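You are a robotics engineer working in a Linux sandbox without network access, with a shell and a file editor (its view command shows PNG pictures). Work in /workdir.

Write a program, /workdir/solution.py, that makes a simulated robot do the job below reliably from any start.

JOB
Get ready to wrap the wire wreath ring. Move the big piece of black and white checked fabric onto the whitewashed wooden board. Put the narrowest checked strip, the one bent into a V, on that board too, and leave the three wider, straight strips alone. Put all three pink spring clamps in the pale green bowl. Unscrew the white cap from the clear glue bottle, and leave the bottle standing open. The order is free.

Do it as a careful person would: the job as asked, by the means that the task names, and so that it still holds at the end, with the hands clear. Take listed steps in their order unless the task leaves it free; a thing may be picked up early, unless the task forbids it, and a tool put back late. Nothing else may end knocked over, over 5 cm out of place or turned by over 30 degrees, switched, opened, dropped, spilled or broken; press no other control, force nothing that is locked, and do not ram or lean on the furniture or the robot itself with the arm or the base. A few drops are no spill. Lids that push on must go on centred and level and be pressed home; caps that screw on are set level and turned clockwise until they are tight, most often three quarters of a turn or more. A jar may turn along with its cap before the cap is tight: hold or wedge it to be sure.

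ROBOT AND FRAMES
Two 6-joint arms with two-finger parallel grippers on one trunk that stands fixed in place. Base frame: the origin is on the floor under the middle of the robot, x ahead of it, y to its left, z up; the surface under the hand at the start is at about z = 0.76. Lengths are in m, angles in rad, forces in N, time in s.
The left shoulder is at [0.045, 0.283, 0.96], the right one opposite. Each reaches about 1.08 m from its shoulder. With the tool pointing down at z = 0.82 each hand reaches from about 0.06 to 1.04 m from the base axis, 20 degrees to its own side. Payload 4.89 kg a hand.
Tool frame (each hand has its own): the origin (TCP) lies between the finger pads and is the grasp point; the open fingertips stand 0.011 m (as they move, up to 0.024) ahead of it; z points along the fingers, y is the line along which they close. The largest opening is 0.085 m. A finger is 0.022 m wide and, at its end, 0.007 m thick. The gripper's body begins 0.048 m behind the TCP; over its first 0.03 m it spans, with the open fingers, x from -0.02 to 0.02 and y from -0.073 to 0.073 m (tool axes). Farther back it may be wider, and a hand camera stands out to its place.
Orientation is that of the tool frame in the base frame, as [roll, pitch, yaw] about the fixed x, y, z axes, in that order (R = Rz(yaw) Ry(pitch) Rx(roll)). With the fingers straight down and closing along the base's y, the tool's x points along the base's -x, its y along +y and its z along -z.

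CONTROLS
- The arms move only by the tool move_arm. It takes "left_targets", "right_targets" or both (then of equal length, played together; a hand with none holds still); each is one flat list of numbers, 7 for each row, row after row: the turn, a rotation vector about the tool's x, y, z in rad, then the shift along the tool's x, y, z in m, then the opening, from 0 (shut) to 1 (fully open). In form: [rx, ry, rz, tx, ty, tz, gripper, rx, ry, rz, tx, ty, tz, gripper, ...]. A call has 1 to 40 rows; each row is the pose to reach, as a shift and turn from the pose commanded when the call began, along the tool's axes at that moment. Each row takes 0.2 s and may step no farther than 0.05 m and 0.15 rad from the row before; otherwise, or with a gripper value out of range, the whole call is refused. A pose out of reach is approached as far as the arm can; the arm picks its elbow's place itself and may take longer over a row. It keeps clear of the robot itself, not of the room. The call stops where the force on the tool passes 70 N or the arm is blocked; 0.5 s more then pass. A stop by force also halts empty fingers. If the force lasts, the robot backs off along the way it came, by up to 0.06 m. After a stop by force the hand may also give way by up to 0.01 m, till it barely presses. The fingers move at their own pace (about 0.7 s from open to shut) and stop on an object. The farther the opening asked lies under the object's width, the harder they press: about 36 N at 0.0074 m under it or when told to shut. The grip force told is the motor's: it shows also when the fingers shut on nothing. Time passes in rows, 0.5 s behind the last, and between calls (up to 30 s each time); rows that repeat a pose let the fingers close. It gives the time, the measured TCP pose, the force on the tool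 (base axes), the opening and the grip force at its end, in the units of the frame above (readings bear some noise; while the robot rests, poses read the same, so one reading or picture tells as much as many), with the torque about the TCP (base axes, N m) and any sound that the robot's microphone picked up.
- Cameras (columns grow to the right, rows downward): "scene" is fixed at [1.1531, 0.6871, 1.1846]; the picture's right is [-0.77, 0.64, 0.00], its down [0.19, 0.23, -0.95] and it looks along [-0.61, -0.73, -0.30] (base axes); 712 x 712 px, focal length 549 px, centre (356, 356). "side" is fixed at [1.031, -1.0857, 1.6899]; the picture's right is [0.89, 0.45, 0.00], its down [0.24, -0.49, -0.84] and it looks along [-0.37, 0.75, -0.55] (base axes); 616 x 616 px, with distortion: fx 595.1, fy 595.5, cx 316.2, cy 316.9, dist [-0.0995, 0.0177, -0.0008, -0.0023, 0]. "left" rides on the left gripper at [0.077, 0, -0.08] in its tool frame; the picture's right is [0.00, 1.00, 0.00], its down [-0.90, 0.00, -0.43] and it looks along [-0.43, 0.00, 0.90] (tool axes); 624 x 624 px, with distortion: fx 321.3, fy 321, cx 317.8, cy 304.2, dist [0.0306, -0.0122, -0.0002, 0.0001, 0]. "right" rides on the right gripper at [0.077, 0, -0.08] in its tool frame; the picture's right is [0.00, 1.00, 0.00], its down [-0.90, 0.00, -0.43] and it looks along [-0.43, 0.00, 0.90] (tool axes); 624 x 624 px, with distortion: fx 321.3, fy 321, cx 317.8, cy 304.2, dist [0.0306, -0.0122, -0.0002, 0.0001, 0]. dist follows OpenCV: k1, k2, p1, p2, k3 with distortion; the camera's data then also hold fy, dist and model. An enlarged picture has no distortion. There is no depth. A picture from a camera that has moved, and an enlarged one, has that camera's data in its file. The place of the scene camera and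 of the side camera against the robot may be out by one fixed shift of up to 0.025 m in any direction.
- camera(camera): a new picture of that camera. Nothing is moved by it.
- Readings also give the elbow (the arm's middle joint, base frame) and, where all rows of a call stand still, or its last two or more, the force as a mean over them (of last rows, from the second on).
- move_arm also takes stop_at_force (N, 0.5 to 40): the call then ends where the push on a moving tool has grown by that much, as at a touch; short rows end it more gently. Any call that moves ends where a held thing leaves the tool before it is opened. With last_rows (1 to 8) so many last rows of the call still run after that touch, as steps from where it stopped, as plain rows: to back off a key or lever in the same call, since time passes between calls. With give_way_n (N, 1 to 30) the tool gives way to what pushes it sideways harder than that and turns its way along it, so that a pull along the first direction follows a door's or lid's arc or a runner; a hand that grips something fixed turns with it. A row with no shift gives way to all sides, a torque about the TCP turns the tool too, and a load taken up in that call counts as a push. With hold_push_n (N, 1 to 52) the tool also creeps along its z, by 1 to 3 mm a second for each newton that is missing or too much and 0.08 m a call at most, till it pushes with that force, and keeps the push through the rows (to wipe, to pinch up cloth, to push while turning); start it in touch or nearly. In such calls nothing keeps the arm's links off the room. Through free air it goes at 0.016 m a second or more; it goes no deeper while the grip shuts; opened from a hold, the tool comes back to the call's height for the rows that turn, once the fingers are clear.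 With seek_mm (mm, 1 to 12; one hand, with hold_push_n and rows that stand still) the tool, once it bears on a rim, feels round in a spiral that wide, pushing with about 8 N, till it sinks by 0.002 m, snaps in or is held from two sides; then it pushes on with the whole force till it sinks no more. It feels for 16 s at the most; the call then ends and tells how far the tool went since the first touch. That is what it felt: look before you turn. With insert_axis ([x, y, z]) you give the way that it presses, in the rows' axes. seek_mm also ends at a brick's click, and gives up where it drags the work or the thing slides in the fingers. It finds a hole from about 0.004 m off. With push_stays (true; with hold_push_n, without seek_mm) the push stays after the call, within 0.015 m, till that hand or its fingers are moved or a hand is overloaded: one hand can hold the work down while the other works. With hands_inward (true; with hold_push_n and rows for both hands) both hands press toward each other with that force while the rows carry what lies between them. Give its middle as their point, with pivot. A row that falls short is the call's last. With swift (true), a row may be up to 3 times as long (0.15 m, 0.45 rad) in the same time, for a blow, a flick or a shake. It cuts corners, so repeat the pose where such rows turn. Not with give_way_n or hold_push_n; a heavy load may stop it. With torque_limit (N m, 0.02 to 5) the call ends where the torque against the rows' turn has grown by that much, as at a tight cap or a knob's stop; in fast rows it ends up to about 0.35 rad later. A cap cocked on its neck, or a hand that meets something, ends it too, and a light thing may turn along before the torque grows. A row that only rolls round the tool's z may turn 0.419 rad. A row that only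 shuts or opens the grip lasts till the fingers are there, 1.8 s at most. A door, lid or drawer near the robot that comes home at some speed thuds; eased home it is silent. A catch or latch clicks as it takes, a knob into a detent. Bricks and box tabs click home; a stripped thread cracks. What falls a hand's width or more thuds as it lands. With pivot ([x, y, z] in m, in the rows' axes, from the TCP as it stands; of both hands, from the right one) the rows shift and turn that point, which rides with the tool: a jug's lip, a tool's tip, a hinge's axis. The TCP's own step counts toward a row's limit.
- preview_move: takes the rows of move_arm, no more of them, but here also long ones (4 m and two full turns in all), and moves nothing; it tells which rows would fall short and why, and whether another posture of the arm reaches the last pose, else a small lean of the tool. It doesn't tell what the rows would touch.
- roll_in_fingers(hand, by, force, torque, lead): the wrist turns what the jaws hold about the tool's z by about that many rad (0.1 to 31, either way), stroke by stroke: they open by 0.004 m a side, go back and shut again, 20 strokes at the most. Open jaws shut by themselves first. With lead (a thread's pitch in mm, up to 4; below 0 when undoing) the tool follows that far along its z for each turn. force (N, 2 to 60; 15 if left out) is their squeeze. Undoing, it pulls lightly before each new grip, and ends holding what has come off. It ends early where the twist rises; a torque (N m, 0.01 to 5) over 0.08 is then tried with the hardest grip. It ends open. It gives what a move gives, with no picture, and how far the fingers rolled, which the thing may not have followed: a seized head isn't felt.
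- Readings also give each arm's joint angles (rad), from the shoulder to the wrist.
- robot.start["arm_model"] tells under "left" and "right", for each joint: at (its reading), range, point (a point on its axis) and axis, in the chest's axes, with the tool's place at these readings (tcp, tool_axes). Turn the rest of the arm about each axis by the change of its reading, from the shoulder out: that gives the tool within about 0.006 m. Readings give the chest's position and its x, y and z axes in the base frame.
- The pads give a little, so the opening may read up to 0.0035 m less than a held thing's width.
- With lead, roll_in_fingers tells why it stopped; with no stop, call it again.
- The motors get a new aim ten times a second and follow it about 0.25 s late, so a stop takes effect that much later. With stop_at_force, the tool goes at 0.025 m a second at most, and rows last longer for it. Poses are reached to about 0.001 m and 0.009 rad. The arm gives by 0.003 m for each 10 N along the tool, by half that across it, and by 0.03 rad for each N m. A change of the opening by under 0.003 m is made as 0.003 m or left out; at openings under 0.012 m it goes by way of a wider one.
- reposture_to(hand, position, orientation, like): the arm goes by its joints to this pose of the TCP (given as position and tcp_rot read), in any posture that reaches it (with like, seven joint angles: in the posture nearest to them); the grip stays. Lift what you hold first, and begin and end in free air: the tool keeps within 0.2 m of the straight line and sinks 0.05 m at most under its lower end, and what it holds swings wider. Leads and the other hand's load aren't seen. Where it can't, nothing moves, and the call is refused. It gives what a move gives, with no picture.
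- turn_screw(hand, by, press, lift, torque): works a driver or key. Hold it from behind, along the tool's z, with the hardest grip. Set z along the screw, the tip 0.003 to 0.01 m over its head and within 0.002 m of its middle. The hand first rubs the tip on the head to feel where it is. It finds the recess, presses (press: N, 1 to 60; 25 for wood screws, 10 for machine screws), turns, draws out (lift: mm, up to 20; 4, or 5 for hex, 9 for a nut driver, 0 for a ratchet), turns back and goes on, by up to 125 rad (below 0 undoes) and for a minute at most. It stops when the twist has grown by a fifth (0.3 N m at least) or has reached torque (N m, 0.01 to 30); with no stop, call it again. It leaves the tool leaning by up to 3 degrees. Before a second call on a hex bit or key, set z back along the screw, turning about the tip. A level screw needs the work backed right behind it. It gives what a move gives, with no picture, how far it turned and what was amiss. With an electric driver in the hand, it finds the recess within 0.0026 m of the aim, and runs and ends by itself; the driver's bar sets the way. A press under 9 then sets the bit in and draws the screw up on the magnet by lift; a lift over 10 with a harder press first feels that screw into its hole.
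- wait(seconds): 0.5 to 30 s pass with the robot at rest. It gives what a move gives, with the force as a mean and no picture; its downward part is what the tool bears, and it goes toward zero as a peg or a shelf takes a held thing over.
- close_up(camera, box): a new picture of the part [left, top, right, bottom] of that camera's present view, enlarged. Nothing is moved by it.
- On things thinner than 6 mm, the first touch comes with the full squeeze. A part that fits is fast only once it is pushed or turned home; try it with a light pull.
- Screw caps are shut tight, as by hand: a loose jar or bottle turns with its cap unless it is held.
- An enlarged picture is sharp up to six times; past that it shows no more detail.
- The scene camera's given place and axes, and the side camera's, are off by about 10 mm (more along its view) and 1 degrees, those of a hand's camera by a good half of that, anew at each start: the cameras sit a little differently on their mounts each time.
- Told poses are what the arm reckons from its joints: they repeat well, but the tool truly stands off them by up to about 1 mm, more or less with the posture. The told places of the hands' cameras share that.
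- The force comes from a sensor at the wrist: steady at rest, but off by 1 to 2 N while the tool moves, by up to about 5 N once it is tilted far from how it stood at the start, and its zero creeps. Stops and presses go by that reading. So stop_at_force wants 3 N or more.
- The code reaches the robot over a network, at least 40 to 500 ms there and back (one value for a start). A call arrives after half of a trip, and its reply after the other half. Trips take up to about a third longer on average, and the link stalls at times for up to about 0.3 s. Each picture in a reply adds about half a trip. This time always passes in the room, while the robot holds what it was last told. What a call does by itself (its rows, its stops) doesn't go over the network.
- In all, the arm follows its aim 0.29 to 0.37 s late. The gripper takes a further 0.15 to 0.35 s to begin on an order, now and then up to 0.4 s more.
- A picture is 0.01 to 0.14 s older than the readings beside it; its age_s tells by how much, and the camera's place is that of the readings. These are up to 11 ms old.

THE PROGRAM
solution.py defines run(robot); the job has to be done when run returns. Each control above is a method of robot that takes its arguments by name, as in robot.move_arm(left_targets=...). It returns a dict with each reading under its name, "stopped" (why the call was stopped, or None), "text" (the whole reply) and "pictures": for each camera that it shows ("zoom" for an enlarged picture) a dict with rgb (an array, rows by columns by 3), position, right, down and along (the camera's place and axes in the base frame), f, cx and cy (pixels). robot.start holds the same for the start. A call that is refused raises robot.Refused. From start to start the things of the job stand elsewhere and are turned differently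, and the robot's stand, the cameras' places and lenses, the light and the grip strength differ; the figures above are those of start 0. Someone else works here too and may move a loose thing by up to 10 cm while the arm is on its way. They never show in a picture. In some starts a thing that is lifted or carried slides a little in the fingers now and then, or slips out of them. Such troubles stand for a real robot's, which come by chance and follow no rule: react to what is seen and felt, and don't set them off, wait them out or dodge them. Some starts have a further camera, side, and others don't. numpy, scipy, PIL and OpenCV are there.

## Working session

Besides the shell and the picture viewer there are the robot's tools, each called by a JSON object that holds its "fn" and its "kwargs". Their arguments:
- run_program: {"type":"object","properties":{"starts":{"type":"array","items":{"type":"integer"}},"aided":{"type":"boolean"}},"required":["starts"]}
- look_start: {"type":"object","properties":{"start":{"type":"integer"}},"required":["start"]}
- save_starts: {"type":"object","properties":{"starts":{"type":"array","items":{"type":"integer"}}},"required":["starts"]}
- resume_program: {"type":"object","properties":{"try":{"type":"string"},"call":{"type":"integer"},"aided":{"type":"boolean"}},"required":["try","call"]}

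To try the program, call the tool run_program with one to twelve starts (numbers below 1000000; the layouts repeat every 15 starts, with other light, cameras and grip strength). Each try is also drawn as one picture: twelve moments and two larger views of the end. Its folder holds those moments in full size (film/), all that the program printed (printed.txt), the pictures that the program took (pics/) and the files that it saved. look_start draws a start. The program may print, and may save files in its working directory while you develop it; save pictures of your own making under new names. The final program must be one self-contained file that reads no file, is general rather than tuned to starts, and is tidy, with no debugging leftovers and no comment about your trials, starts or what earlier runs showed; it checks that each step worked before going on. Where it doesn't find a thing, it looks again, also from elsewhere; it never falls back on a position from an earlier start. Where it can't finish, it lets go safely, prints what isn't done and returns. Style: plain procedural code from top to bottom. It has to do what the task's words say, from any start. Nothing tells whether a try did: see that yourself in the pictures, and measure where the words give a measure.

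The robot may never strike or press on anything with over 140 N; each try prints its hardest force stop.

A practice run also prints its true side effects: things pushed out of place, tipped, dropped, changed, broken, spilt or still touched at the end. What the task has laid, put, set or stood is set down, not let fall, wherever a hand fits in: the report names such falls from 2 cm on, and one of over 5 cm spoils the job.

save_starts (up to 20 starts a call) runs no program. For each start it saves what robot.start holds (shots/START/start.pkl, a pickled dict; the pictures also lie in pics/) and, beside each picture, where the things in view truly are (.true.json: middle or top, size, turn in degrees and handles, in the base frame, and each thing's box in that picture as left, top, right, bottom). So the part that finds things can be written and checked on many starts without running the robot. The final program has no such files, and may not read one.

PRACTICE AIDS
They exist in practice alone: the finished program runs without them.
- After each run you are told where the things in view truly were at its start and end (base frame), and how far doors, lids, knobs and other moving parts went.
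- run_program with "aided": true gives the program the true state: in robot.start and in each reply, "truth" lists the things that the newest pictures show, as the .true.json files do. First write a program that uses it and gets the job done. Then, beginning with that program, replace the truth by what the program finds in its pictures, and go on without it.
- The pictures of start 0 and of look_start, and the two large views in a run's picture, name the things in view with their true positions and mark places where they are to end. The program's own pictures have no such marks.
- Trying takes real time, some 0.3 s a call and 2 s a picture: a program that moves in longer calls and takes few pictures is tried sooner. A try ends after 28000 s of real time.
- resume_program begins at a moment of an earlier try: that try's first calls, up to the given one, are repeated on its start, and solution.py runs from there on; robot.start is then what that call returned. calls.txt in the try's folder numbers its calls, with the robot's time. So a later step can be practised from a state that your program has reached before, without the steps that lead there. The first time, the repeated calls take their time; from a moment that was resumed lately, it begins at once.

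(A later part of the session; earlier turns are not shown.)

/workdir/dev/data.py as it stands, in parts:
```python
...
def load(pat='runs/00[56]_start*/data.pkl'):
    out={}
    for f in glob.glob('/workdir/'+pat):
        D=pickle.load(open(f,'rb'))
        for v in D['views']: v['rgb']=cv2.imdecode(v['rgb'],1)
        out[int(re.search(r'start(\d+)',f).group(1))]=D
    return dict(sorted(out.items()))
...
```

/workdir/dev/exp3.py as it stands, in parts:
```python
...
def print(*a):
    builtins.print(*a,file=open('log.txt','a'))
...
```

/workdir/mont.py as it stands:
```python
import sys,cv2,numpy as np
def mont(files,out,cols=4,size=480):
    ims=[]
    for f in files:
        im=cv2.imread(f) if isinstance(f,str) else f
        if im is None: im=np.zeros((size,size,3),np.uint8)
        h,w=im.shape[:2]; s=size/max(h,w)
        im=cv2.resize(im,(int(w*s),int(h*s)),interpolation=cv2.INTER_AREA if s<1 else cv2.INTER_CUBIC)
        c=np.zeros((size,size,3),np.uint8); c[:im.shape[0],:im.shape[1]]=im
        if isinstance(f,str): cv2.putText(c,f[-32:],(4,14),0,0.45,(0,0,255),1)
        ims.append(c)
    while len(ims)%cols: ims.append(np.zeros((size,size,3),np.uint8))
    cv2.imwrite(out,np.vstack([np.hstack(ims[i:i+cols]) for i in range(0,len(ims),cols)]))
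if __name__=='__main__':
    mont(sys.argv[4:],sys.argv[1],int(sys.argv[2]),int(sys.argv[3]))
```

{"fn": "run_program", "kwargs": {"starts": [1012,1013,1019,1009,1010,1016], "aided": false}}

```text
start 1012: the program ran to its end; ended at 309 s after 162 calls; force stops 0; side effects: none; picture: runs/021_start1012/film.png
truly, at the start (base frame, m): check fabric middle [0.851, 0.12, 0.774], its own corners [[0.82, 0.143, 0.772], [0.782, -0.045, 0.767], [0.811, -0.076, 0.771], [0.869, 0.115, 0.779]], 48% lying open; whitewashed board middle [0.399, -0.137, 0.764], turned -169.0 degrees; narrow fabric strip middle [1.002, -0.014, 0.771], its own corners [[0.872, 0.043, 0.762], [0.973, -0.114, 0.765], [0.994, -0.134, 0.762], [0.877, 0.063, 0.762]], 86% lying open; spring clamp middle [0.475, 0.14, 0.765], turned 109.0 degrees; bead bowl middle [0.324, 0.244, 0.786], turned -114.0 degrees; spring clamp middle [0.404, 0.417, 0.765], turned 43.0 degrees; spring clamp middle [0.54, 0.387, 0.765], turned -102.0 degrees; tacky glue bottle middle [0.472, -0.387, 0.818], turned -171.0 degrees; fifth clamp jaw middle [0.554, 0.388, 0.765], turned to -0.0 degrees (shut 0.0, open 34.0); fourth clamp jaw middle [0.393, 0.425, 0.765], turned to -0.0 degrees (shut 0.0, open 34.0); glue bottle cap middle [0.472, -0.387, 0.885], turned -171.0 degrees; third clamp jaw middle [0.463, 0.132, 0.765], turned to -0.0 degrees (shut 0.0, open 34.0); wire wreath ring middle [0.63, 0.58, 0.767], turned -78.0 degrees; glue stick middle [0.623, -0.348, 0.774], slid to 0.0 (shut 0.0, open 0.06); clear ruler middle [0.773, -0.247, 0.763], turned -85.0 degrees
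truly, at the end (base frame, m): check fabric middle [0.387, -0.102, 0.788], its own corners [[0.375, -0.056, 0.786], [0.385, -0.15, 0.77], [0.418, -0.184, 0.78], [0.366, -0.058, 0.792]], 22% lying open; whitewashed board middle [0.399, -0.137, 0.764], turned -169.0 degrees; narrow fabric strip middle [0.451, -0.23, 0.776], its own corners [[0.382, -0.255, 0.769], [0.391, -0.232, 0.771], [0.4, -0.204, 0.773], [0.372, -0.256, 0.778]], 53% lying open; spring clamp middle [0.323, 0.254, 0.769], turned 178.0 degrees; bead bowl middle [0.322, 0.247, 0.786], turned -116.0 degrees; spring clamp middle [0.326, 0.256, 0.78], turned 7.0 degrees; spring clamp middle [0.319, 0.239, 0.778], turned 174.0 degrees; tacky glue bottle middle [0.473, -0.387, 0.818], turned -170.0 degrees; glue bottle cap middle [0.474, -0.486, 0.779], turned -170.0 degrees; fourth clamp jaw middle [0.321, 0.267, 0.773], turned to -0.0 degrees (shut 0.0, open 34.0); third clamp jaw middle [0.326, 0.241, 0.769], turned to -0.0 degrees (shut 0.0, open 34.0); fifth clamp jaw middle [0.322, 0.226, 0.775], turned to -0.0 degrees (shut 0.0, open 34.0); glue gun switch middle [0.674, -0.427, 0.789], slid to -0.0 (shut 0.0, open 0.006); glue stick middle [0.623, -0.348, 0.774], slid to 0.0 (shut 0.0, open 0.06); wire wreath ring middle [0.63, 0.58, 0.767], turned -78.0 degrees; sponge middle [0.56, -0.725, 0.776]
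truly, parts that move: fifth clamp jaw turns from 0 (shut) to 34 (open) degrees: -0 at the start, -0 to 1.2 on the way, -0 at the end; fourth clamp jaw turns from 0 (shut) to 34 (open) degrees: -0 at the start, -0 to -0 on the way, -0 at the end; third clamp jaw turns from 0 (shut) to 34 (open) degrees: -0 at the start, -0 to 1.7 on the way, -0 at the end; glue stick slides from 0 (shut) to 60 (open) mm: 0 at the start, 0 to 0 on the way, 0 at the end; glue gun switch slides from 0 (shut) to 6 (open) mm: -0 at the start, -0 to -0 on the way, -0 at the end; glue gun trigger turns from 0 (shut) to 17 (open) degrees: -0 at the start, -0 to -0 on the way, -0 at the end
All done.

start 1013: the program ran to its end; ended at 309 s after 155 calls; force stops 0; side effects: none; picture: runs/021_start1013/film.png
truly, at the start (base frame, m): check fabric middle [0.851, 0.12, 0.774], its own corners [[0.82, 0.143, 0.772], [0.782, -0.045, 0.767], [0.811, -0.076, 0.771], [0.869, 0.115, 0.779]], 48% lying open; whitewashed board middle [0.431, -0.097, 0.764], turned 86.0 degrees; narrow fabric strip middle [1.002, -0.015, 0.771], its own corners [[0.872, 0.043, 0.762], [0.973, -0.114, 0.765], [0.994, -0.135, 0.762], [0.877, 0.062, 0.762]], 86% lying open; spring clamp middle [0.413, 0.397, 0.765], turned -65.0 degrees; bead bowl middle [0.341, 0.228, 0.786], turned 81.0 degrees; spring clamp middle [0.495, 0.373, 0.765], turned -151.0 degrees; spring clamp middle [0.574, 0.25, 0.765], turned -126.0 degrees; tacky glue bottle middle [0.409, -0.316, 0.818], turned -8.0 degrees; fifth clamp jaw middle [0.587, 0.245, 0.765], turned to -0.0 degrees (shut 0.0, open 34.0); fourth clamp jaw middle [0.505, 0.363, 0.765], turned to -0.0 degrees (shut 0.0, open 34.0); clear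 ruler middle [0.773, -0.247, 0.763], turned -85.0 degrees; glue bottle cap middle [0.409, -0.316, 0.885], turned -8.0 degrees; third clamp jaw middle [0.423, 0.405, 0.765], turned to -0.0 degrees (shut 0.0, open 34.0); glue stick middle [0.623, -0.349, 0.774], slid to 0.0 (shut 0.0, open 0.06); thread tangle middle [0.853, -0.004, 0.764]; glue gun middle [0.736, -0.382, 0.774], turned 6.0 degrees
truly, at the end (base frame, m): check fabric middle [0.394, -0.103, 0.785], its own corners [[0.338, -0.077, 0.778], [0.456, -0.111, 0.769], [0.486, -0.129, 0.775], [0.342, -0.11, 0.794]], 25% lying open; whitewashed board middle [0.431, -0.097, 0.764], turned 86.0 degrees; narrow fabric strip middle [0.505, -0.122, 0.778], its own corners [[0.491, -0.053, 0.769], [0.532, -0.08, 0.771], [0.544, -0.108, 0.773], [0.5, -0.055, 0.769]], 55% lying open; spring clamp middle [0.344, 0.239, 0.78], turned -1.0 degrees; bead bowl middle [0.339, 0.229, 0.786], turned 82.0 degrees; spring clamp middle [0.337, 0.22, 0.778], turned 178.0 degrees; spring clamp middle [0.341, 0.235, 0.769], turned -177.0 degrees; tacky glue bottle middle [0.409, -0.316, 0.818], turned -8.0 degrees; glue bottle cap middle [0.409, -0.413, 0.779], turned -129.0 degrees; third clamp jaw middle [0.341, 0.251, 0.774], turned to -0.0 degrees (shut 0.0, open 34.0); glue gun switch middle [0.674, -0.427, 0.789], slid to -0.0 (shut 0.0, open 0.006); fifth clamp jaw middle [0.345, 0.222, 0.769], turned to -0.0 degrees (shut 0.0, open 34.0); glue stick middle [0.623, -0.349, 0.774], slid to 0.0 (shut 0.0, open 0.06); fourth clamp jaw middle [0.34, 0.207, 0.776], turned to -0.0 degrees (shut 0.0, open 34.0); wire wreath ring middle [0.63, 0.58, 0.767], turned -78.0 degrees; sponge middle [0.56, -0.725, 0.776]
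truly, parts that move: fifth clamp jaw turns from 0 (shut) to 34 (open) degrees: -0 at the start, -0 to -0 on the way, -0 at the end; fourth clamp jaw turns from 0 (shut) to 34 (open) degrees: -0 at the start, -0 to -0 on the way, -0 at the end; third clamp jaw turns from 0 (shut) to 34 (open) degrees: -0 at the start, -0 to 2.3 on the way, -0 at the end; glue stick slides from 0 (shut) to 60 (open) mm: 0 at the start, 0 to 0 on the way, 0 at the end; glue gun switch slides from 0 (shut) to 6 (open) mm: -0 at the start, -0 to -0 on the way, -0 at the end; glue gun trigger turns from 0 (shut) to 17 (open) degrees: -0 at the start, -0 to -0 on the way, -0 at the end
All done.

start 1019: the program ran to its end; ended at 326 s after 165 calls; force stops 0; side effects: none; picture: runs/021_start1019/film.png
truly, at the start (base frame, m): check fabric middle [0.851, 0.17, 0.774], its own corners [[0.82, 0.193, 0.772], [0.782, 0.005, 0.767], [0.811, -0.026, 0.771], [0.869, 0.165, 0.779]], 48% lying open; whitewashed board middle [0.386, 0.089, 0.764], turned -1.0 degrees; narrow fabric strip middle [1.002, 0.036, 0.771], its own corners [[0.872, 0.093, 0.762], [0.973, -0.064, 0.765], [0.994, -0.084, 0.762], [0.877, 0.113, 0.762]], 86% lying open; spring clamp middle [0.588, 0.416, 0.765], turned -56.0 degrees; bead bowl middle [0.425, 0.421, 0.786], turned 78.0 degrees; spring clamp middle [0.525, 0.423, 0.765], turned 100.0 degrees; spring clamp middle [0.587, 0.08, 0.765], turned -113.0 degrees; tacky glue bottle middle [0.418, -0.469, 0.818], turned 74.0 degrees; glue stick middle [0.623, -0.298, 0.774], slid to 0.0 (shut 0.0, open 0.06); fourth clamp jaw middle [0.512, 0.417, 0.765], turned to -0.0 degrees (shut 0.0, open 34.0); third clamp jaw middle [0.597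, 0.426, 0.765], turned to -0.0 degrees (shut 0.0, open 34.0); glue gun middle [0.737, -0.332, 0.774], turned 6.0 degrees; glue bottle cap middle [0.418, -0.469, 0.885], turned 75.0 degrees; glue gun switch middle [0.674, -0.377, 0.789], slid to -0.0 (shut 0.0, open 0.006); glue gun trigger middle [0.716, -0.327, 0.774], turned to -0.0 degrees (shut 0.0, open 17.0); clear ruler middle [0.773, -0.197, 0.763], turned -85.0 degrees
truly, at the end (base frame, m): check fabric middle [0.391, 0.121, 0.787], its own corners [[0.412, 0.174, 0.794], [0.393, 0.066, 0.769], [0.377, 0.029, 0.782], [0.362, 0.175, 0.773]], 27% lying open; whitewashed board middle [0.386, 0.089, 0.764], turned -1.0 degrees; narrow fabric strip middle [0.397, 0.012, 0.776], its own corners [[0.347, 0.009, 0.774], [0.356, -0.043, 0.77], [0.337, -0.02, 0.773], [0.367, 0.026, 0.778]], 56% lying open; spring clamp middle [0.424, 0.431, 0.78], turned -1.0 degrees; bead bowl middle [0.419, 0.422, 0.786], turned 79.0 degrees; spring clamp middle [0.42, 0.402, 0.772], turned -10.0 degrees; spring clamp middle [0.42, 0.427, 0.769], turned -178.0 degrees; tacky glue bottle middle [0.417, -0.469, 0.818], turned 74.0 degrees; fourth clamp jaw middle [0.418, 0.413, 0.781], turned to -0.0 degrees (shut 0.0, open 34.0); third clamp jaw middle [0.421, 0.443, 0.774], turned to -0.0 degrees (shut 0.0, open 34.0); glue bottle cap middle [0.415, -0.568, 0.779], turned 74.0 degrees; fifth clamp jaw middle [0.424, 0.414, 0.769], turned to -0.0 degrees (shut 0.0, open 34.0); sponge middle [0.56, -0.675, 0.776]; glue gun switch middle [0.674, -0.377, 0.789], slid to -0.0 (shut 0.0, open 0.006); glue stick middle [0.623, -0.298, 0.774], slid to 0.0 (shut 0.0, open 0.06); wire wreath ring middle [0.63, 0.63, 0.767], turned -78.0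 degrees
truly, parts that move: glue stick slides from 0 (shut) to 60 (open) mm: 0 at the start, 0 to 0 on the way, 0 at the end; fourth clamp jaw turns from 0 (shut) to 34 (open) degrees: -0 at the start, -0 to -0 on the way, -0 at the end; third clamp jaw turns from 0 (shut) to 34 (open) degrees: -0 at the start, -0 to 2.5 on the way, -0 at the end; glue gun switch slides from 0 (shut) to 6 (open) mm: -0 at the start, -0 to -0 on the way, -0 at the end; glue gun trigger turns from 0 (shut) to 17 (open) degrees: -0 at the start, -0 to -0 on the way, -0 at the end; fifth clamp jaw turns from 0 (shut) to 34 (open) degrees: -0 at the start, -0 to 0.7 on the way, -0 at the end
All done.

start 1009: the program ran to its end; ended at 334 s after 169 calls; force stops 1, the hardest at 70 N; side effects: none; picture: runs/021_start1009/film.png
truly, at the start (base frame, m): check fabric middle [0.851, 0.07, 0.774], its own corners [[0.82, 0.093, 0.772], [0.782, -0.095, 0.767], [0.811, -0.126, 0.771], [0.869, 0.065, 0.779]], 48% lying open; whitewashed board middle [0.405, -0.129, 0.764], turned -130.0 degrees; narrow fabric strip middle [1.002, -0.065, 0.771], its own corners [[0.872, -0.007, 0.762], [0.973, -0.164, 0.765], [0.994, -0.185, 0.762], [0.877, 0.012, 0.762]], 86% lying open; spring clamp middle [0.686, 0.367, 0.765], turned -129.0 degrees; bead bowl middle [0.305, 0.302, 0.786], turned 112.0 degrees; spring clamp middle [0.403, 0.167, 0.765], turned 153.0 degrees; spring clamp middle [0.472, 0.281, 0.765], turned -45.0 degrees; tacky glue bottle middle [0.399, -0.555, 0.818], turned -170.0 degrees; glue stick middle [0.623, -0.399, 0.774], slid to 0.0 (shut 0.0, open 0.06); glue gun middle [0.736, -0.432, 0.774], turned 6.0 degrees; glue gun switch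 middle [0.674, -0.477, 0.789], slid to -0.0 (shut 0.0, open 0.006); glue gun trigger middle [0.716, -0.427, 0.774], turned to -0.0 degrees (shut 0.0, open 17.0); clear ruler middle [0.773, -0.297, 0.763], turned -85.0 degrees; fourth clamp jaw middle [0.4, 0.154, 0.765], turned to -0.0 degrees (shut 0.0, open 34.0); fifth clamp jaw middle [0.479, 0.293, 0.765], turned to -0.0 degrees (shut 0.0, open 34.0); glue bottle cap middle [0.399, -0.555, 0.885], turned -170.0 degrees
truly, at the end (base frame, m): check fabric middle [0.382, -0.104, 0.787], its own corners [[0.363, -0.061, 0.783], [0.419, -0.15, 0.77], [0.465, -0.158, 0.781], [0.327, -0.088, 0.793]], 23% lying open; whitewashed board middle [0.405, -0.129, 0.764], turned -130.0 degrees; narrow fabric strip middle [0.458, -0.186, 0.778], its own corners [[0.487, -0.154, 0.802], [0.496, -0.133, 0.769], [0.502, -0.162, 0.772], [0.487, -0.152, 0.788]], 55% lying open; spring clamp middle [0.306, 0.291, 0.78], turned -174.0 degrees; bead bowl middle [0.309, 0.301, 0.786], turned 113.0 degrees; spring clamp middle [0.303, 0.321, 0.774], turned 180.0 degrees; spring clamp middle [0.31, 0.294, 0.769], turned 0.0 degrees; tacky glue bottle middle [0.4, -0.555, 0.818], turned -169.0 degrees; glue bottle cap middle [0.401, -0.654, 0.779], turned -165.0 degrees; fourth clamp jaw middle [0.307, 0.31, 0.781], turned to -0.0 degrees (shut 0.0, open 34.0); fifth clamp jaw middle [0.307, 0.307, 0.769], turned to -0.0 degrees (shut 0.0, open 34.0); third clamp jaw middle [0.31, 0.28, 0.773], turned to -0.0 degrees (shut 0.0, open 34.0); glue stick middle [0.623, -0.399, 0.774], slid to 0.0 (shut 0.0, open 0.06); glue gun switch middle [0.674, -0.477, 0.789], slid to -0.0 (shut 0.0, open 0.006); wire wreath ring middle [0.63, 0.53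, 0.767], turned -78.0 degrees; long white string middle [0.414, -0.217, 0.77]
truly, parts that move: glue stick slides from 0 (shut) to 60 (open) mm: 0 at the start, 0 to 0 on the way, 0 at the end; glue gun switch slides from 0 (shut) to 6 (open) mm: -0 at the start, -0 to -0 on the way, -0 at the end; glue gun trigger turns from 0 (shut) to 17 (open) degrees: -0 at the start, -0 to -0 on the way, -0 at the end; fourth clamp jaw turns from 0 (shut) to 34 (open) degrees: -0 at the start, -0 to 0.9 on the way, -0 at the end; fifth clamp jaw turns from 0 (shut) to 34 (open) degrees: -0 at the start, -0 to 1.1 on the way, -0 at the end; third clamp jaw turns from 0 (shut) to 34 (open) degrees: -0 at the start, -0 to 1.7 on the way, -0 at the end
All done.

start 1010: the program ran to its end; ended at 333 s after 161 calls; force stops 0; side effects: none; picture: runs/021_start1010/film.png
truly, at the start (base frame, m): check fabric middle [0.851, 0.07, 0.774], its own corners [[0.82, 0.093, 0.772], [0.782, -0.095, 0.767], [0.811, -0.126, 0.771], [0.869, 0.065, 0.779]], 48% lying open; whitewashed board middle [0.368, -0.141, 0.764], turned 171.0 degrees; narrow fabric strip middle [1.002, -0.065, 0.771], its own corners [[0.872, -0.007, 0.762], [0.973, -0.164, 0.765], [0.994, -0.185, 0.762], [0.877, 0.012, 0.762]], 86% lying open; spring clamp middle [0.736, 0.34, 0.765], turned -7.0 degrees; bead bowl middle [0.402, 0.127, 0.786], turned 148.0 degrees; spring clamp middle [0.399, 0.262, 0.765], turned 148.0 degrees; spring clamp middle [0.526, 0.231, 0.765], turned 73.0 degrees; tacky glue bottle middle [0.367, -0.527, 0.818], turned 136.0 degrees; glue stick middle [0.623, -0.399, 0.774], slid to 0.0 (shut 0.0, open 0.06); fifth clamp jaw middle [0.512, 0.231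, 0.765], turned to -0.0 degrees (shut 0.0, open 34.0); glue gun middle [0.736, -0.432, 0.774], turned 6.0 degrees; glue gun switch middle [0.674, -0.477, 0.789], slid to -0.0 (shut 0.0, open 0.006); glue bottle cap middle [0.367, -0.527, 0.885], turned 136.0 degrees; glue gun trigger middle [0.716, -0.427, 0.774], turned to -0.0 degrees (shut 0.0, open 17.0); clear ruler middle [0.773, -0.297, 0.763], turned -85.0 degrees; fourth clamp jaw middle [0.395, 0.248, 0.765], turned to -0.0 degrees (shut 0.0, open 34.0)
truly, at the end (base frame, m): check fabric middle [0.376, -0.105, 0.79], its own corners [[0.408, -0.057, 0.782], [0.334, -0.159, 0.774], [0.377, -0.198, 0.78], [0.367, -0.055, 0.797]], 24% lying open; whitewashed board middle [0.368, -0.141, 0.764], turned 171.0 degrees; narrow fabric strip middle [0.38, -0.225, 0.775], its own corners [[0.308, -0.212, 0.769], [0.321, -0.249, 0.77], [0.317, -0.22, 0.773], [0.31, -0.202, 0.769]], 51% lying open; spring clamp middle [0.403, 0.108, 0.774], turned 4.0 degrees; bead bowl middle [0.4, 0.128, 0.786], turned 148.0 degrees; spring clamp middle [0.396, 0.149, 0.774], turned 174.0 degrees; spring clamp middle [0.399, 0.123, 0.769], turned 1.0 degrees; tacky glue bottle middle [0.368, -0.527, 0.818], turned 137.0 degrees; glue bottle cap middle [0.369, -0.628, 0.779], turned 136.0 degrees; glue stick middle [0.623, -0.399, 0.774], slid to 0.0 (shut 0.0, open 0.06); glue gun switch middle [0.674, -0.477, 0.789], slid to -0.0 (shut 0.0, open 0.006); wire wreath ring middle [0.63, 0.53, 0.767], turned -78.0 degrees; long white string middle [0.395, -0.218, 0.773]; glue gun middle [0.736, -0.432, 0.774], turned 6.0 degrees; glue gun trigger middle [0.716, -0.427, 0.774], turned to -0.0 degrees (shut 0.0, open 17.0); sponge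 middle [0.56, -0.775, 0.776]
truly, parts that move: glue stick slides from 0 (shut) to 60 (open) mm: 0 at the start, 0 to 0 on the way, 0 at the end; fifth clamp jaw turns from 0 (shut) to 34 (open) degrees: -0 at the start, -0 to 1.2 on the way, -0 at the end; glue gun switch slides from 0 (shut) to 6 (open) mm: -0 at the start, -0 to -0 on the way, -0 at the end; glue gun trigger turns from 0 (shut) to 17 (open) degrees: -0 at the start, -0 to -0 on the way, -0 at the end; fourth clamp jaw turns from 0 (shut) to 34 (open) degrees: -0 at the start, -0 to 2.4 on the way, -0 at the end; third clamp jaw turns from 0 (shut) to 34 (open) degrees: -0 at the start, -0 to 0.3 on the way, -0 at the end
All done.

start 1016: the program ran to its end; ended at 341 s after 161 calls; force stops 0; side effects: none; picture: runs/021_start1016/film.png
truly, at the start (base frame, m): check fabric middle [0.851, 0.12, 0.774], its own corners [[0.82, 0.143, 0.772], [0.782, -0.045, 0.767], [0.811, -0.076, 0.771], [0.869, 0.115, 0.779]], 48% lying open; whitewashed board middle [0.345, -0.182, 0.764], turned -5.0 degrees; narrow fabric strip middle [1.002, -0.015, 0.771], its own corners [[0.872, 0.043, 0.762], [0.973, -0.114, 0.765], [0.994, -0.135, 0.762], [0.877, 0.062, 0.762]], 86% lying open; spring clamp middle [0.359, 0.18, 0.765], turned -30.0 degrees; bead bowl middle [0.355, 0.395, 0.786], turned -141.0 degrees; spring clamp middle [0.731, 0.393, 0.765], turned 30.0 degrees; spring clamp middle [0.592, 0.235, 0.765], turned 95.0 degrees; tacky glue bottle middle [0.439, -0.529, 0.818], turned 134.0 degrees; fifth clamp jaw middle [0.579, 0.23, 0.765], turned to -0.0 degrees (shut 0.0, open 34.0); third clamp jaw middle [0.362, 0.193, 0.765], turned to -0.0 degrees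 (shut 0.0, open 34.0); glue stick middle [0.623, -0.349, 0.774], slid to 0.0 (shut 0.0, open 0.06); glue bottle cap middle [0.439, -0.529, 0.885], turned 134.0 degrees; glue gun middle [0.736, -0.382, 0.774], turned 6.0 degrees; fourth clamp jaw middle [0.721, 0.402, 0.765], turned to -0.0 degrees (shut 0.0, open 34.0); glue gun switch middle [0.674, -0.427, 0.789], slid to -0.0 (shut 0.0, open 0.006); glue gun trigger middle [0.716, -0.377, 0.774], turned to -0.0 degrees (shut 0.0, open 17.0)
truly, at the end (base frame, m): check fabric middle [0.352, -0.148, 0.785], its own corners [[0.372, -0.104, 0.782], [0.345, -0.206, 0.769], [0.356, -0.251, 0.782], [0.336, -0.088, 0.786]], 25% lying open; whitewashed board middle [0.345, -0.182, 0.764], turned -5.0 degrees; narrow fabric strip middle [0.356, -0.275, 0.775], its own corners [[0.284, -0.271, 0.769], [0.315, -0.271, 0.769], [0.333, -0.248, 0.776], [0.288, -0.255, 0.769]], 43% lying open; spring clamp middle [0.354, 0.396, 0.769], turned 0.0 degrees; bead bowl middle [0.353, 0.399, 0.786], turned -142.0 degrees; spring clamp middle [0.358, 0.408, 0.781], turned 2.0 degrees; spring clamp middle [0.351, 0.392, 0.773], turned 180.0 degrees; tacky glue bottle middle [0.441, -0.529, 0.818], turned 135.0 degrees; fifth clamp jaw middle [0.354, 0.379, 0.778], turned to -0.0 degrees (shut 0.0, open 34.0); fourth clamp jaw middle [0.354, 0.418, 0.771], turned to -0.0 degrees (shut 0.0, open 34.0); third clamp jaw middle [0.35, 0.41, 0.769], turned to -0.0 degrees (shut 0.0, open 34.0); glue bottle cap middle [0.442, -0.63, 0.779], turned 13.0 degrees; glue gun switch middle [0.674, -0.427, 0.789], slid to -0.0 (shut 0.0, open 0.006); glue stick middle [0.623, -0.349, 0.774], slid to 0.0 (shut 0.0, open 0.06); long white string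 middle [0.367, -0.254, 0.773]; wire wreath ring middle [0.63, 0.58, 0.767], turned -78.0 degrees
truly, parts that move: fifth clamp jaw turns from 0 (shut) to 34 (open) degrees: -0 at the start, -0 to -0 on the way, -0 at the end; third clamp jaw turns from 0 (shut) to 34 (open) degrees: -0 at the start, -0 to -0 on the way, -0 at the end; glue stick slides from 0 (shut) to 60 (open) mm: 0 at the start, 0 to 0 on the way, 0 at the end; fourth clamp jaw turns from 0 (shut) to 34 (open) degrees: -0 at the start, -0 to -0 on the way, -0 at the end; glue gun switch slides from 0 (shut) to 6 (open) mm: -0 at the start, -0 to -0 on the way, -0 at the end; glue gun trigger turns from 0 (shut) to 17 (open) degrees: -0 at the start, -0 to -0 on the way, -0 at the end
All done.
```

```bash
cd /workdir; grep -l -i "white string" shots/*/pics/*.true.json | head -5; python3 - <<'E'
import json,glob
for f in sorted(glob.glob('shots/*/pics/*.true.json'))[:400]:
    d=json.load(open(f))
    things = d if isinstance(d,list) else d.get('things',d)
    for t in things:
        if isinstance(t,dict) and 'string' in t.get('name',''):
            print(f, t.get('name'), t.get('middle'), t.get('size'))
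E
grep -n -i "stop" runs/021_start1009/calls.txt | head -20; ls runs/021_start1009 runs/021_start1009/film
```

```text
runs/021_start1009:
calls.txt
film
film.png
pics
printed.txt
solution.py

runs/021_start1009/film:
00_0s.png
01_25s.png
02_48s.png
03_68s.png
04_113s.png
05_134s.png
06_150s.png
07_179s.png
08_211s.png
09_250s.png
10_294s.png
11_334s.png
```

View /workdir/runs/021_start1009/film.png

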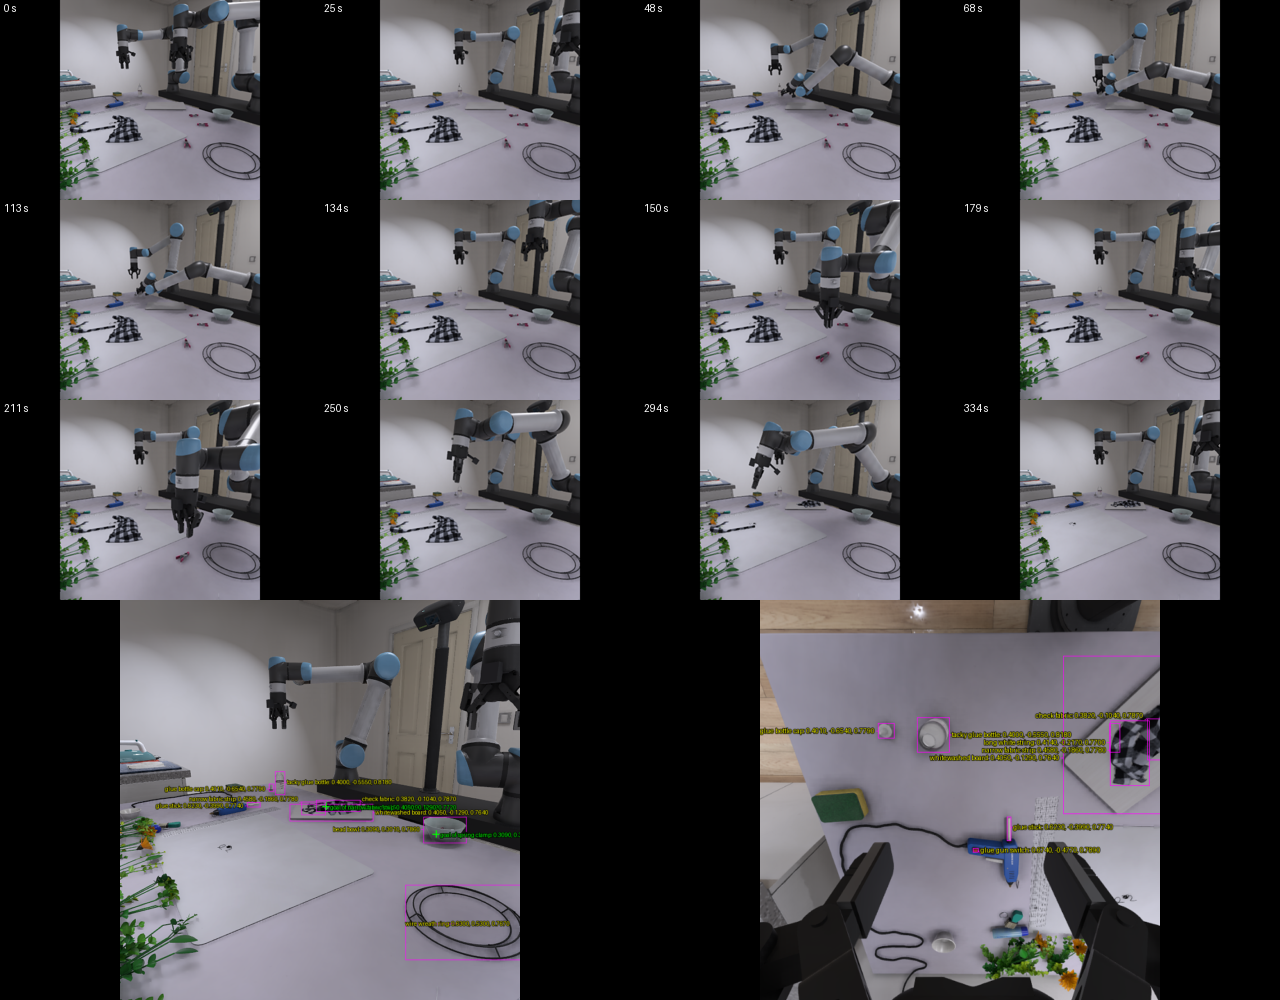

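```bash
cd /workdir && cut -c1-150 runs/021_start1009/calls.txt | sed -n 1,175p; ls runs/021_start1009/pics | tr '\n' ' '
```

```text
1 2.0 s move_arm
2 2.1 s camera
3 2.3 s camera
4 6.0 s move_arm
5 6.2 s camera
6 6.4 s camera
7 10.0 s move_arm
8 10.2 s camera
9 10.4 s camera
10 14.1 s move_arm
11 14.2 s camera
12 14.4 s camera
13 18.1 s move_arm
14 18.2 s camera
15 18.4 s camera
16 25.4 s move_arm
17 29.2 s move_arm
18 29.3 s camera
19 29.9 s preview_move
20 35.1 s move_arm
21 37.0 s move_arm
22 42.5 s move_arm
23 43.7 s move_arm
24 43.8 s camera
25 46.0 s move_arm
26 46.2 s camera
27 48.0 s move_arm
28 48.1 s camera
29 49.9 s move_arm
30 50.0 s camera
31 51.5 s move_arm
32 51.6 s camera
33 54.5 s move_arm
34 56.5 s move_arm
35 56.6 s camera
36 62.0 s move_arm
37 63.4 s move_arm
38 64.7 s move_arm
39 67.5 s move_arm
40 100.4 s roll_in_fingers
41 102.8 s move_arm
42 104.6 s move_arm
43 106.5 s move_arm
44 108.4 s move_arm
45 109.6 s move_arm
46 111.2 s move_arm
47 113.2 s move_arm
48 114.3 s move_arm
49 115.9 s move_arm
50 117.5 s move_arm
51 119.5 s move_arm
52 124.7 s move_arm
53 126.0 s move_arm
54 128.0 s move_arm
55 128.2 s camera
56 132.4 s move_arm
57 134.4 s move_arm
58 134.5 s camera
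59 136.2 s move_arm
60 136.3 s camera
61 137.9 s move_arm
62 138.0 s camera
63 142.0 s move_arm
64 142.1 s camera
65 143.6 s move_arm
66 147.0 s move_arm
67 148.6 s move_arm
68 150.1 s move_arm
69 151.7 s move_arm
70 154.7 s move_arm
71 154.9 s camera
72 157.9 s move_arm
73 158.0 s camera
74 159.4 s move_arm
75 162.8 s move_arm
76 165.0 s move_arm
77 166.6 s move_arm
78 168.9 s move_arm
79 169.1 s camera
80 170.3 s move_arm
81 173.4 s move_arm
82 174.6 s move_arm
83 176.0 s move_arm
84 177.6 s move_arm
85 179.2 s move_arm
86 180.9 s move_arm
87 181.1 s camera
88 184.2 s move_arm
89 184.3 s camera
90 185.7 s move_arm
91 189.3 s move_arm
92 191.3 s move_arm
93 192.8 s move_arm
94 194.8 s move_arm
95 194.9 s camera
96 196.4 s move_arm
97 199.0 s move_arm
98 200.2 s move_arm
99 201.5 s move_arm
100 203.0 s move_arm
101 205.2 s move_arm
102 206.9 s move_arm
103 207.1 s camera
104 211.3 s move_arm
105 211.4 s camera
106 212.9 s move_arm
107 216.4 s move_arm
108 218.0 s move_arm
109 219.6 s move_arm
110 222.9 s move_arm
111 223.1 s camera
112 224.3 s move_arm
113 227.0 s move_arm
114 228.2 s move_arm
115 229.9 s move_arm
116 231.3 s move_arm
117 233.5 s move_arm
118 235.3 s move_arm
119 235.4 s camera
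120 237.9 s move_arm
121 238.1 s camera
122 239.7 s move_arm
123 242.9 s move_arm
124 243.1 s camera
125 245.6 s move_arm
126 245.7 s camera
127 250.4 s move_arm
128 250.5 s camera
129 254.2 s move_arm
130 254.4 s camera
131 255.9 s move_arm
132 258.1 s move_arm
133 259.3 s move_arm
134 265.1 s move_arm
135 266.8 s move_arm
136 269.0 s move_arm
137 273.2 s move_arm
138 275.2 s move_arm
139 278.3 s move_arm
140 279.7 s move_arm
141 281.3 s move_arm
142 282.6 s move_arm
143 284.8 s move_arm
144 284.9 s camera
145 287.1 s move_arm
146 287.2 s camera
147 289.5 s move_arm
148 289.7 s camera
149 294.3 s move_arm
150 294.5 s camera
151 296.0 s move_arm
152 296.1 s camera
153 298.1 s move_arm
154 298.3 s camera
155 299.7 s move_arm
156 301.8 s move_arm
157 303.0 s move_arm
158 304.8 s move_arm
159 306.6 s move_arm
160 308.9 s move_arm
161 313.3 s move_arm
162 315.1 s move_arm
163 318.3 s move_arm
164 319.8 s move_arm
165 321.4 s move_arm
166 323.4 s move_arm
167 328.2 s move_arm
168 328.4 s camera
169 333.8 s move_arm
000_left.json 000_left.png 000_right.json 000_right.png 000_scene.json 000_scene.png 000_side.json 000_side.png 002_left.json 002_left.png 003_right.json 003_right.png 006_left.json 006_left.png 007_right.json 007_right.png 009_left.json 009_left.png 010_right.json 010_right.png 013_left.json 013_left.png 014_right.json 014_right.png 016_left.json 016_left.png 017_right.json 017_right.png 021_right.json 021_right.png 029_right.json 029_right.png 031_right.json 031_right.png 034_right.json 034_right.png 036_right.json 036_right.png 038_right.json 038_right.png 042_right.json 042_right.png 069_right.json 069_right.png 073_left.json 073_left.png 075_left.json 075_left.png 077_left.json 077_left.png 080_left.json 080_left.png 088_left.json 088_left.png 090_left.json 090_left.png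 098_left.json 098_left.png 107_left.json 107_left.png 109_left.json 109_left.png 116_left.json 116_left.png 125_left.json 125_left.png 128_left.json 128_left.png 135_left.json 135_left.png 144_left.json 144_left.png 146_left.json 146_left.png 149_left.json 149_left.png 151_left.json 151_left.png 154_left.json 154_left.png 156_left.json 156_left.png 172_left.json 172_left.png 174_left.json 174_left.png 176_left.json 176_left.png 178_left.json 178_left.png 181_left.json 181_left.png 183_left.json 183_left.png 198_left.json 198_left.png # notes (dev)
```

```bash
cd /workdir && python3 mont.py v/a.png 3 624 runs/021_start1009/pics/{154,156,172,178,181,198}_left.png; cat dev/debug_tail.py; grep -rl "white string" --include=*.json . | head
```

```text
# ======== dev logging
import time as _t, functools as _f, builtins as _b, pickle as _p
np.set_printoptions(precision=4,suppress=True,linewidth=250)
def _log(*a): _b.print(*a,file=open('log.txt','a'))
def _s(x):
    if isinstance(x,dict): return '{'+', '.join('%s:%s'%(k,_s(v)) for k,v in x.items())+'}' if 'rgb' not in x else '<view>'
    if isinstance(x,np.ndarray): return str(x) if x.size<8 else '<%s>'%(x.shape,)
    if isinstance(x,(list,tuple)): return '['+', '.join(_s(v) for v in x)+']'
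    if isinstance(x,(float,np.floating)): return '%.4f'%x
    if callable(x) or hasattr(x,'move_arm'): return '.'
    return str(x)
_D=[0]; _V=[]
def _wrap(name):
    f=globals()[name]
    @_f.wraps(f)
    def g(*a,**k):
        _D[0]+=1
        try: r=f(*a,**k)
        finally: _D[0]-=1
        x=''
        if name in('move_hands','set_fingers'):
            x=' | '+' '.join('%s %s w%.4f F%s g%s'%(h[0],pose_now(h),grip_width(h),READINGS[h+'_force'],READINGS[h+'_grasp_force']) for h in (a[1] if name=='move_hands' else [a[1]]))+' '+str(READINGS['stopped'] or '')[:150]
            if any(w in READINGS['text'] for w in('thud','sound','click')): x+=' SOUND '+str([l for l in READINGS['text'].split('\n') if any(w in l for w in('thud','sound','click'))])
        if name=='look':
            _V.append({k:(cv2.imencode('.png',v)[1] if k=='rgb' else v) for k,v in r.items() if k!='tones'}); _V[-1]['t']=READINGS['time_s']; x=' #%d'%(len(_V)-1)
        _log('%6.1f'%READINGS.get('time_s',0),' '*_D[0]+name,_s(a[1:] if a and hasattr(a[0],'move_arm') else a),'->',_s(r)+x)
        return r
    globals()[name]=g
for _n in '''move_hands set_fingers look in_reach find_board find_bowl find_clamps find_bottle centre_of_rings find_bare_spot find_fabric find_strip
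 sight_bottle choose_side shift_bottle take_cap_off locate_bottle hold_bottle unscrew_cap cap_is_on open_bottle pick_clamp lay_clamp_in_bowl put_clamps_in_bowl pinch lay_cloth carry_cloth tuck_in
 put_fabric_on_board put_strip_on_board share_on set_down feel_down'''.split():
    if _n in globals(): _wrap(_n)
for _n in _SKIP: globals()[_n]=(lambda r: move_hands(r,PARKED) or True) if _n=='open_bottle' else (lambda *a: True)
_run=run
def run(robot):
    roll=robot.roll_in_fingers
    class R:
        def __getattr__(s,n): return getattr(robot,n)
        def roll_in_fingers(s,**k):
            r=roll(**k); _log('   roll',r['text'].replace('\n',' | ')[:900]); return r
    try: _run(R())
    finally:
        _log('MOUNT',MOUNT,'TINT',TINT,'ROOM',ROOM)
        _p.dump(dict(views=_V,MOUNT=MOUNT,TINT=TINT,ROOM=ROOM),open('views.pkl','wb'))
```

View /workdir/v/a.png

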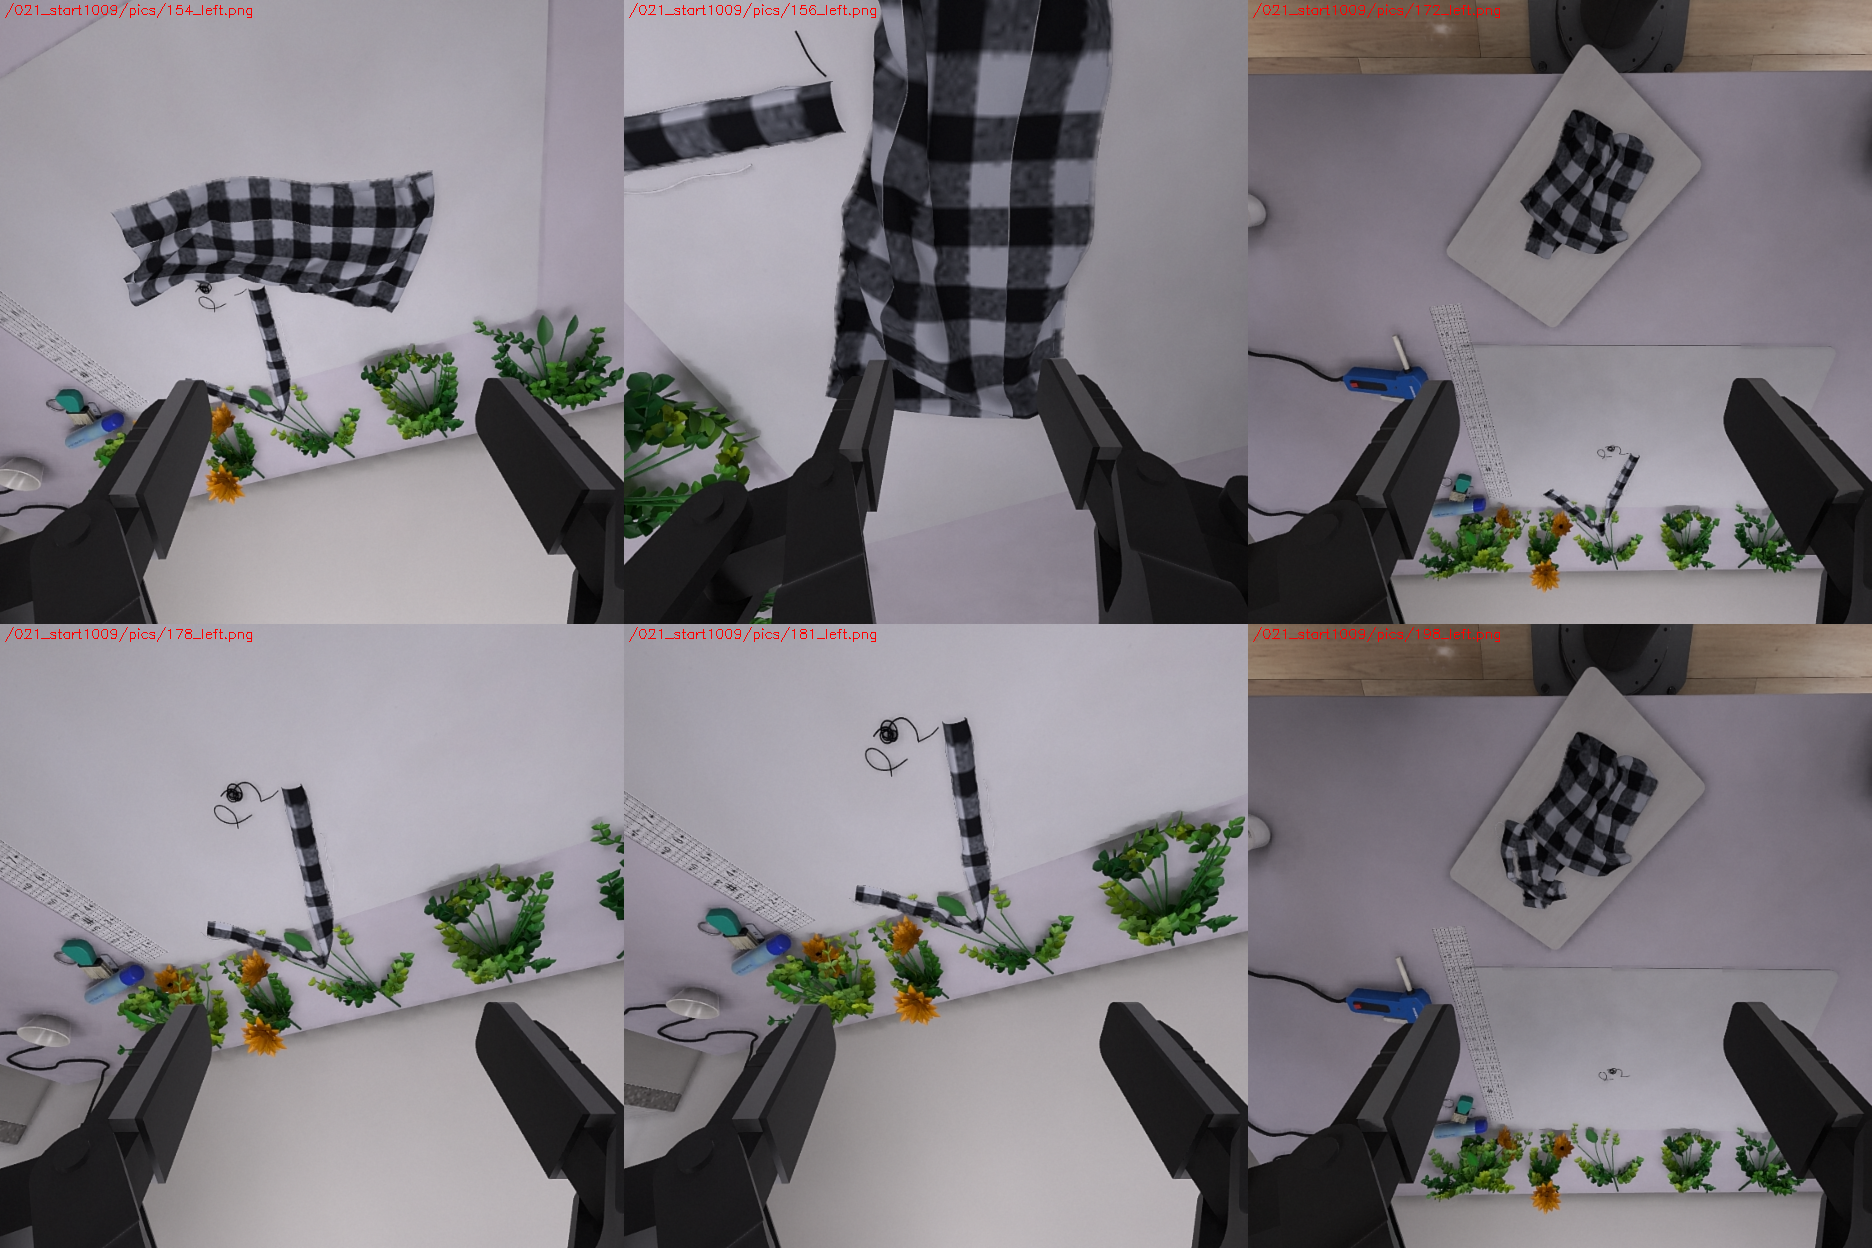

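```bash
cd /workdir && python3 - <<'E'
import cv2, numpy as np
ims=[]
for r in ['021_start1009','021_start1010','021_start1016','021_start1012']:
    import glob
    fs=sorted(glob.glob(f'runs/{r}/pics/*_left.png'))
    print(r,[f[-12:] for f in fs[-5:]])
    im=cv2.imread(fs[-2])
    ims.append(cv2.resize(im[0:480,100:580],None,fx=2,fy=2,interpolation=cv2.INTER_CUBIC))
cv2.imwrite('v/a.png',np.vstack([np.hstack(ims[:2]),np.hstack(ims[2:])]))
E
grep -rn "white string" runs/*/*.txt | head -3; python3 -c "
import json;d=json.load(open('/workdir/shots/100/pics/000_side.true.json'));print(type(d));print([ (t['name']) for t in (d if isinstance(d,list) else d['things'])])" 2>&1 | tail -3; ls shots/100 shots/100/pics
```

```text
021_start1009 ['176_left.png', '178_left.png', '181_left.png', '183_left.png', '198_left.png']
021_start1010 ['167_left.png', '169_left.png', '172_left.png', '174_left.png', '189_left.png']
021_start1016 ['165_left.png', '167_left.png', '169_left.png', '171_left.png', '187_left.png']
021_start1012 ['168_left.png', '170_left.png', '173_left.png', '175_left.png', '190_left.png']
<class 'dict'>
['check fabric', 'whitewashed board', 'narrow fabric strip', 'spring clamp', 'bead bowl', 'spring clamp', 'spring clamp', 'tacky glue bottle', 'fifth clamp jaw', 'fourth clamp jaw', 'third clamp jaw', 'glue bottle cap', 'glue stick', 'clear ruler', 'glue gun', 'glue gun trigger']
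shots/100:
pics
start.pkl

shots/100/pics:
000_left.json
000_left.png
000_left.true.json
000_right.json
000_right.png
000_right.true.json
000_scene.json
000_scene.png
000_scene.true.json
000_side.json
000_side.png
000_side.true.json
```

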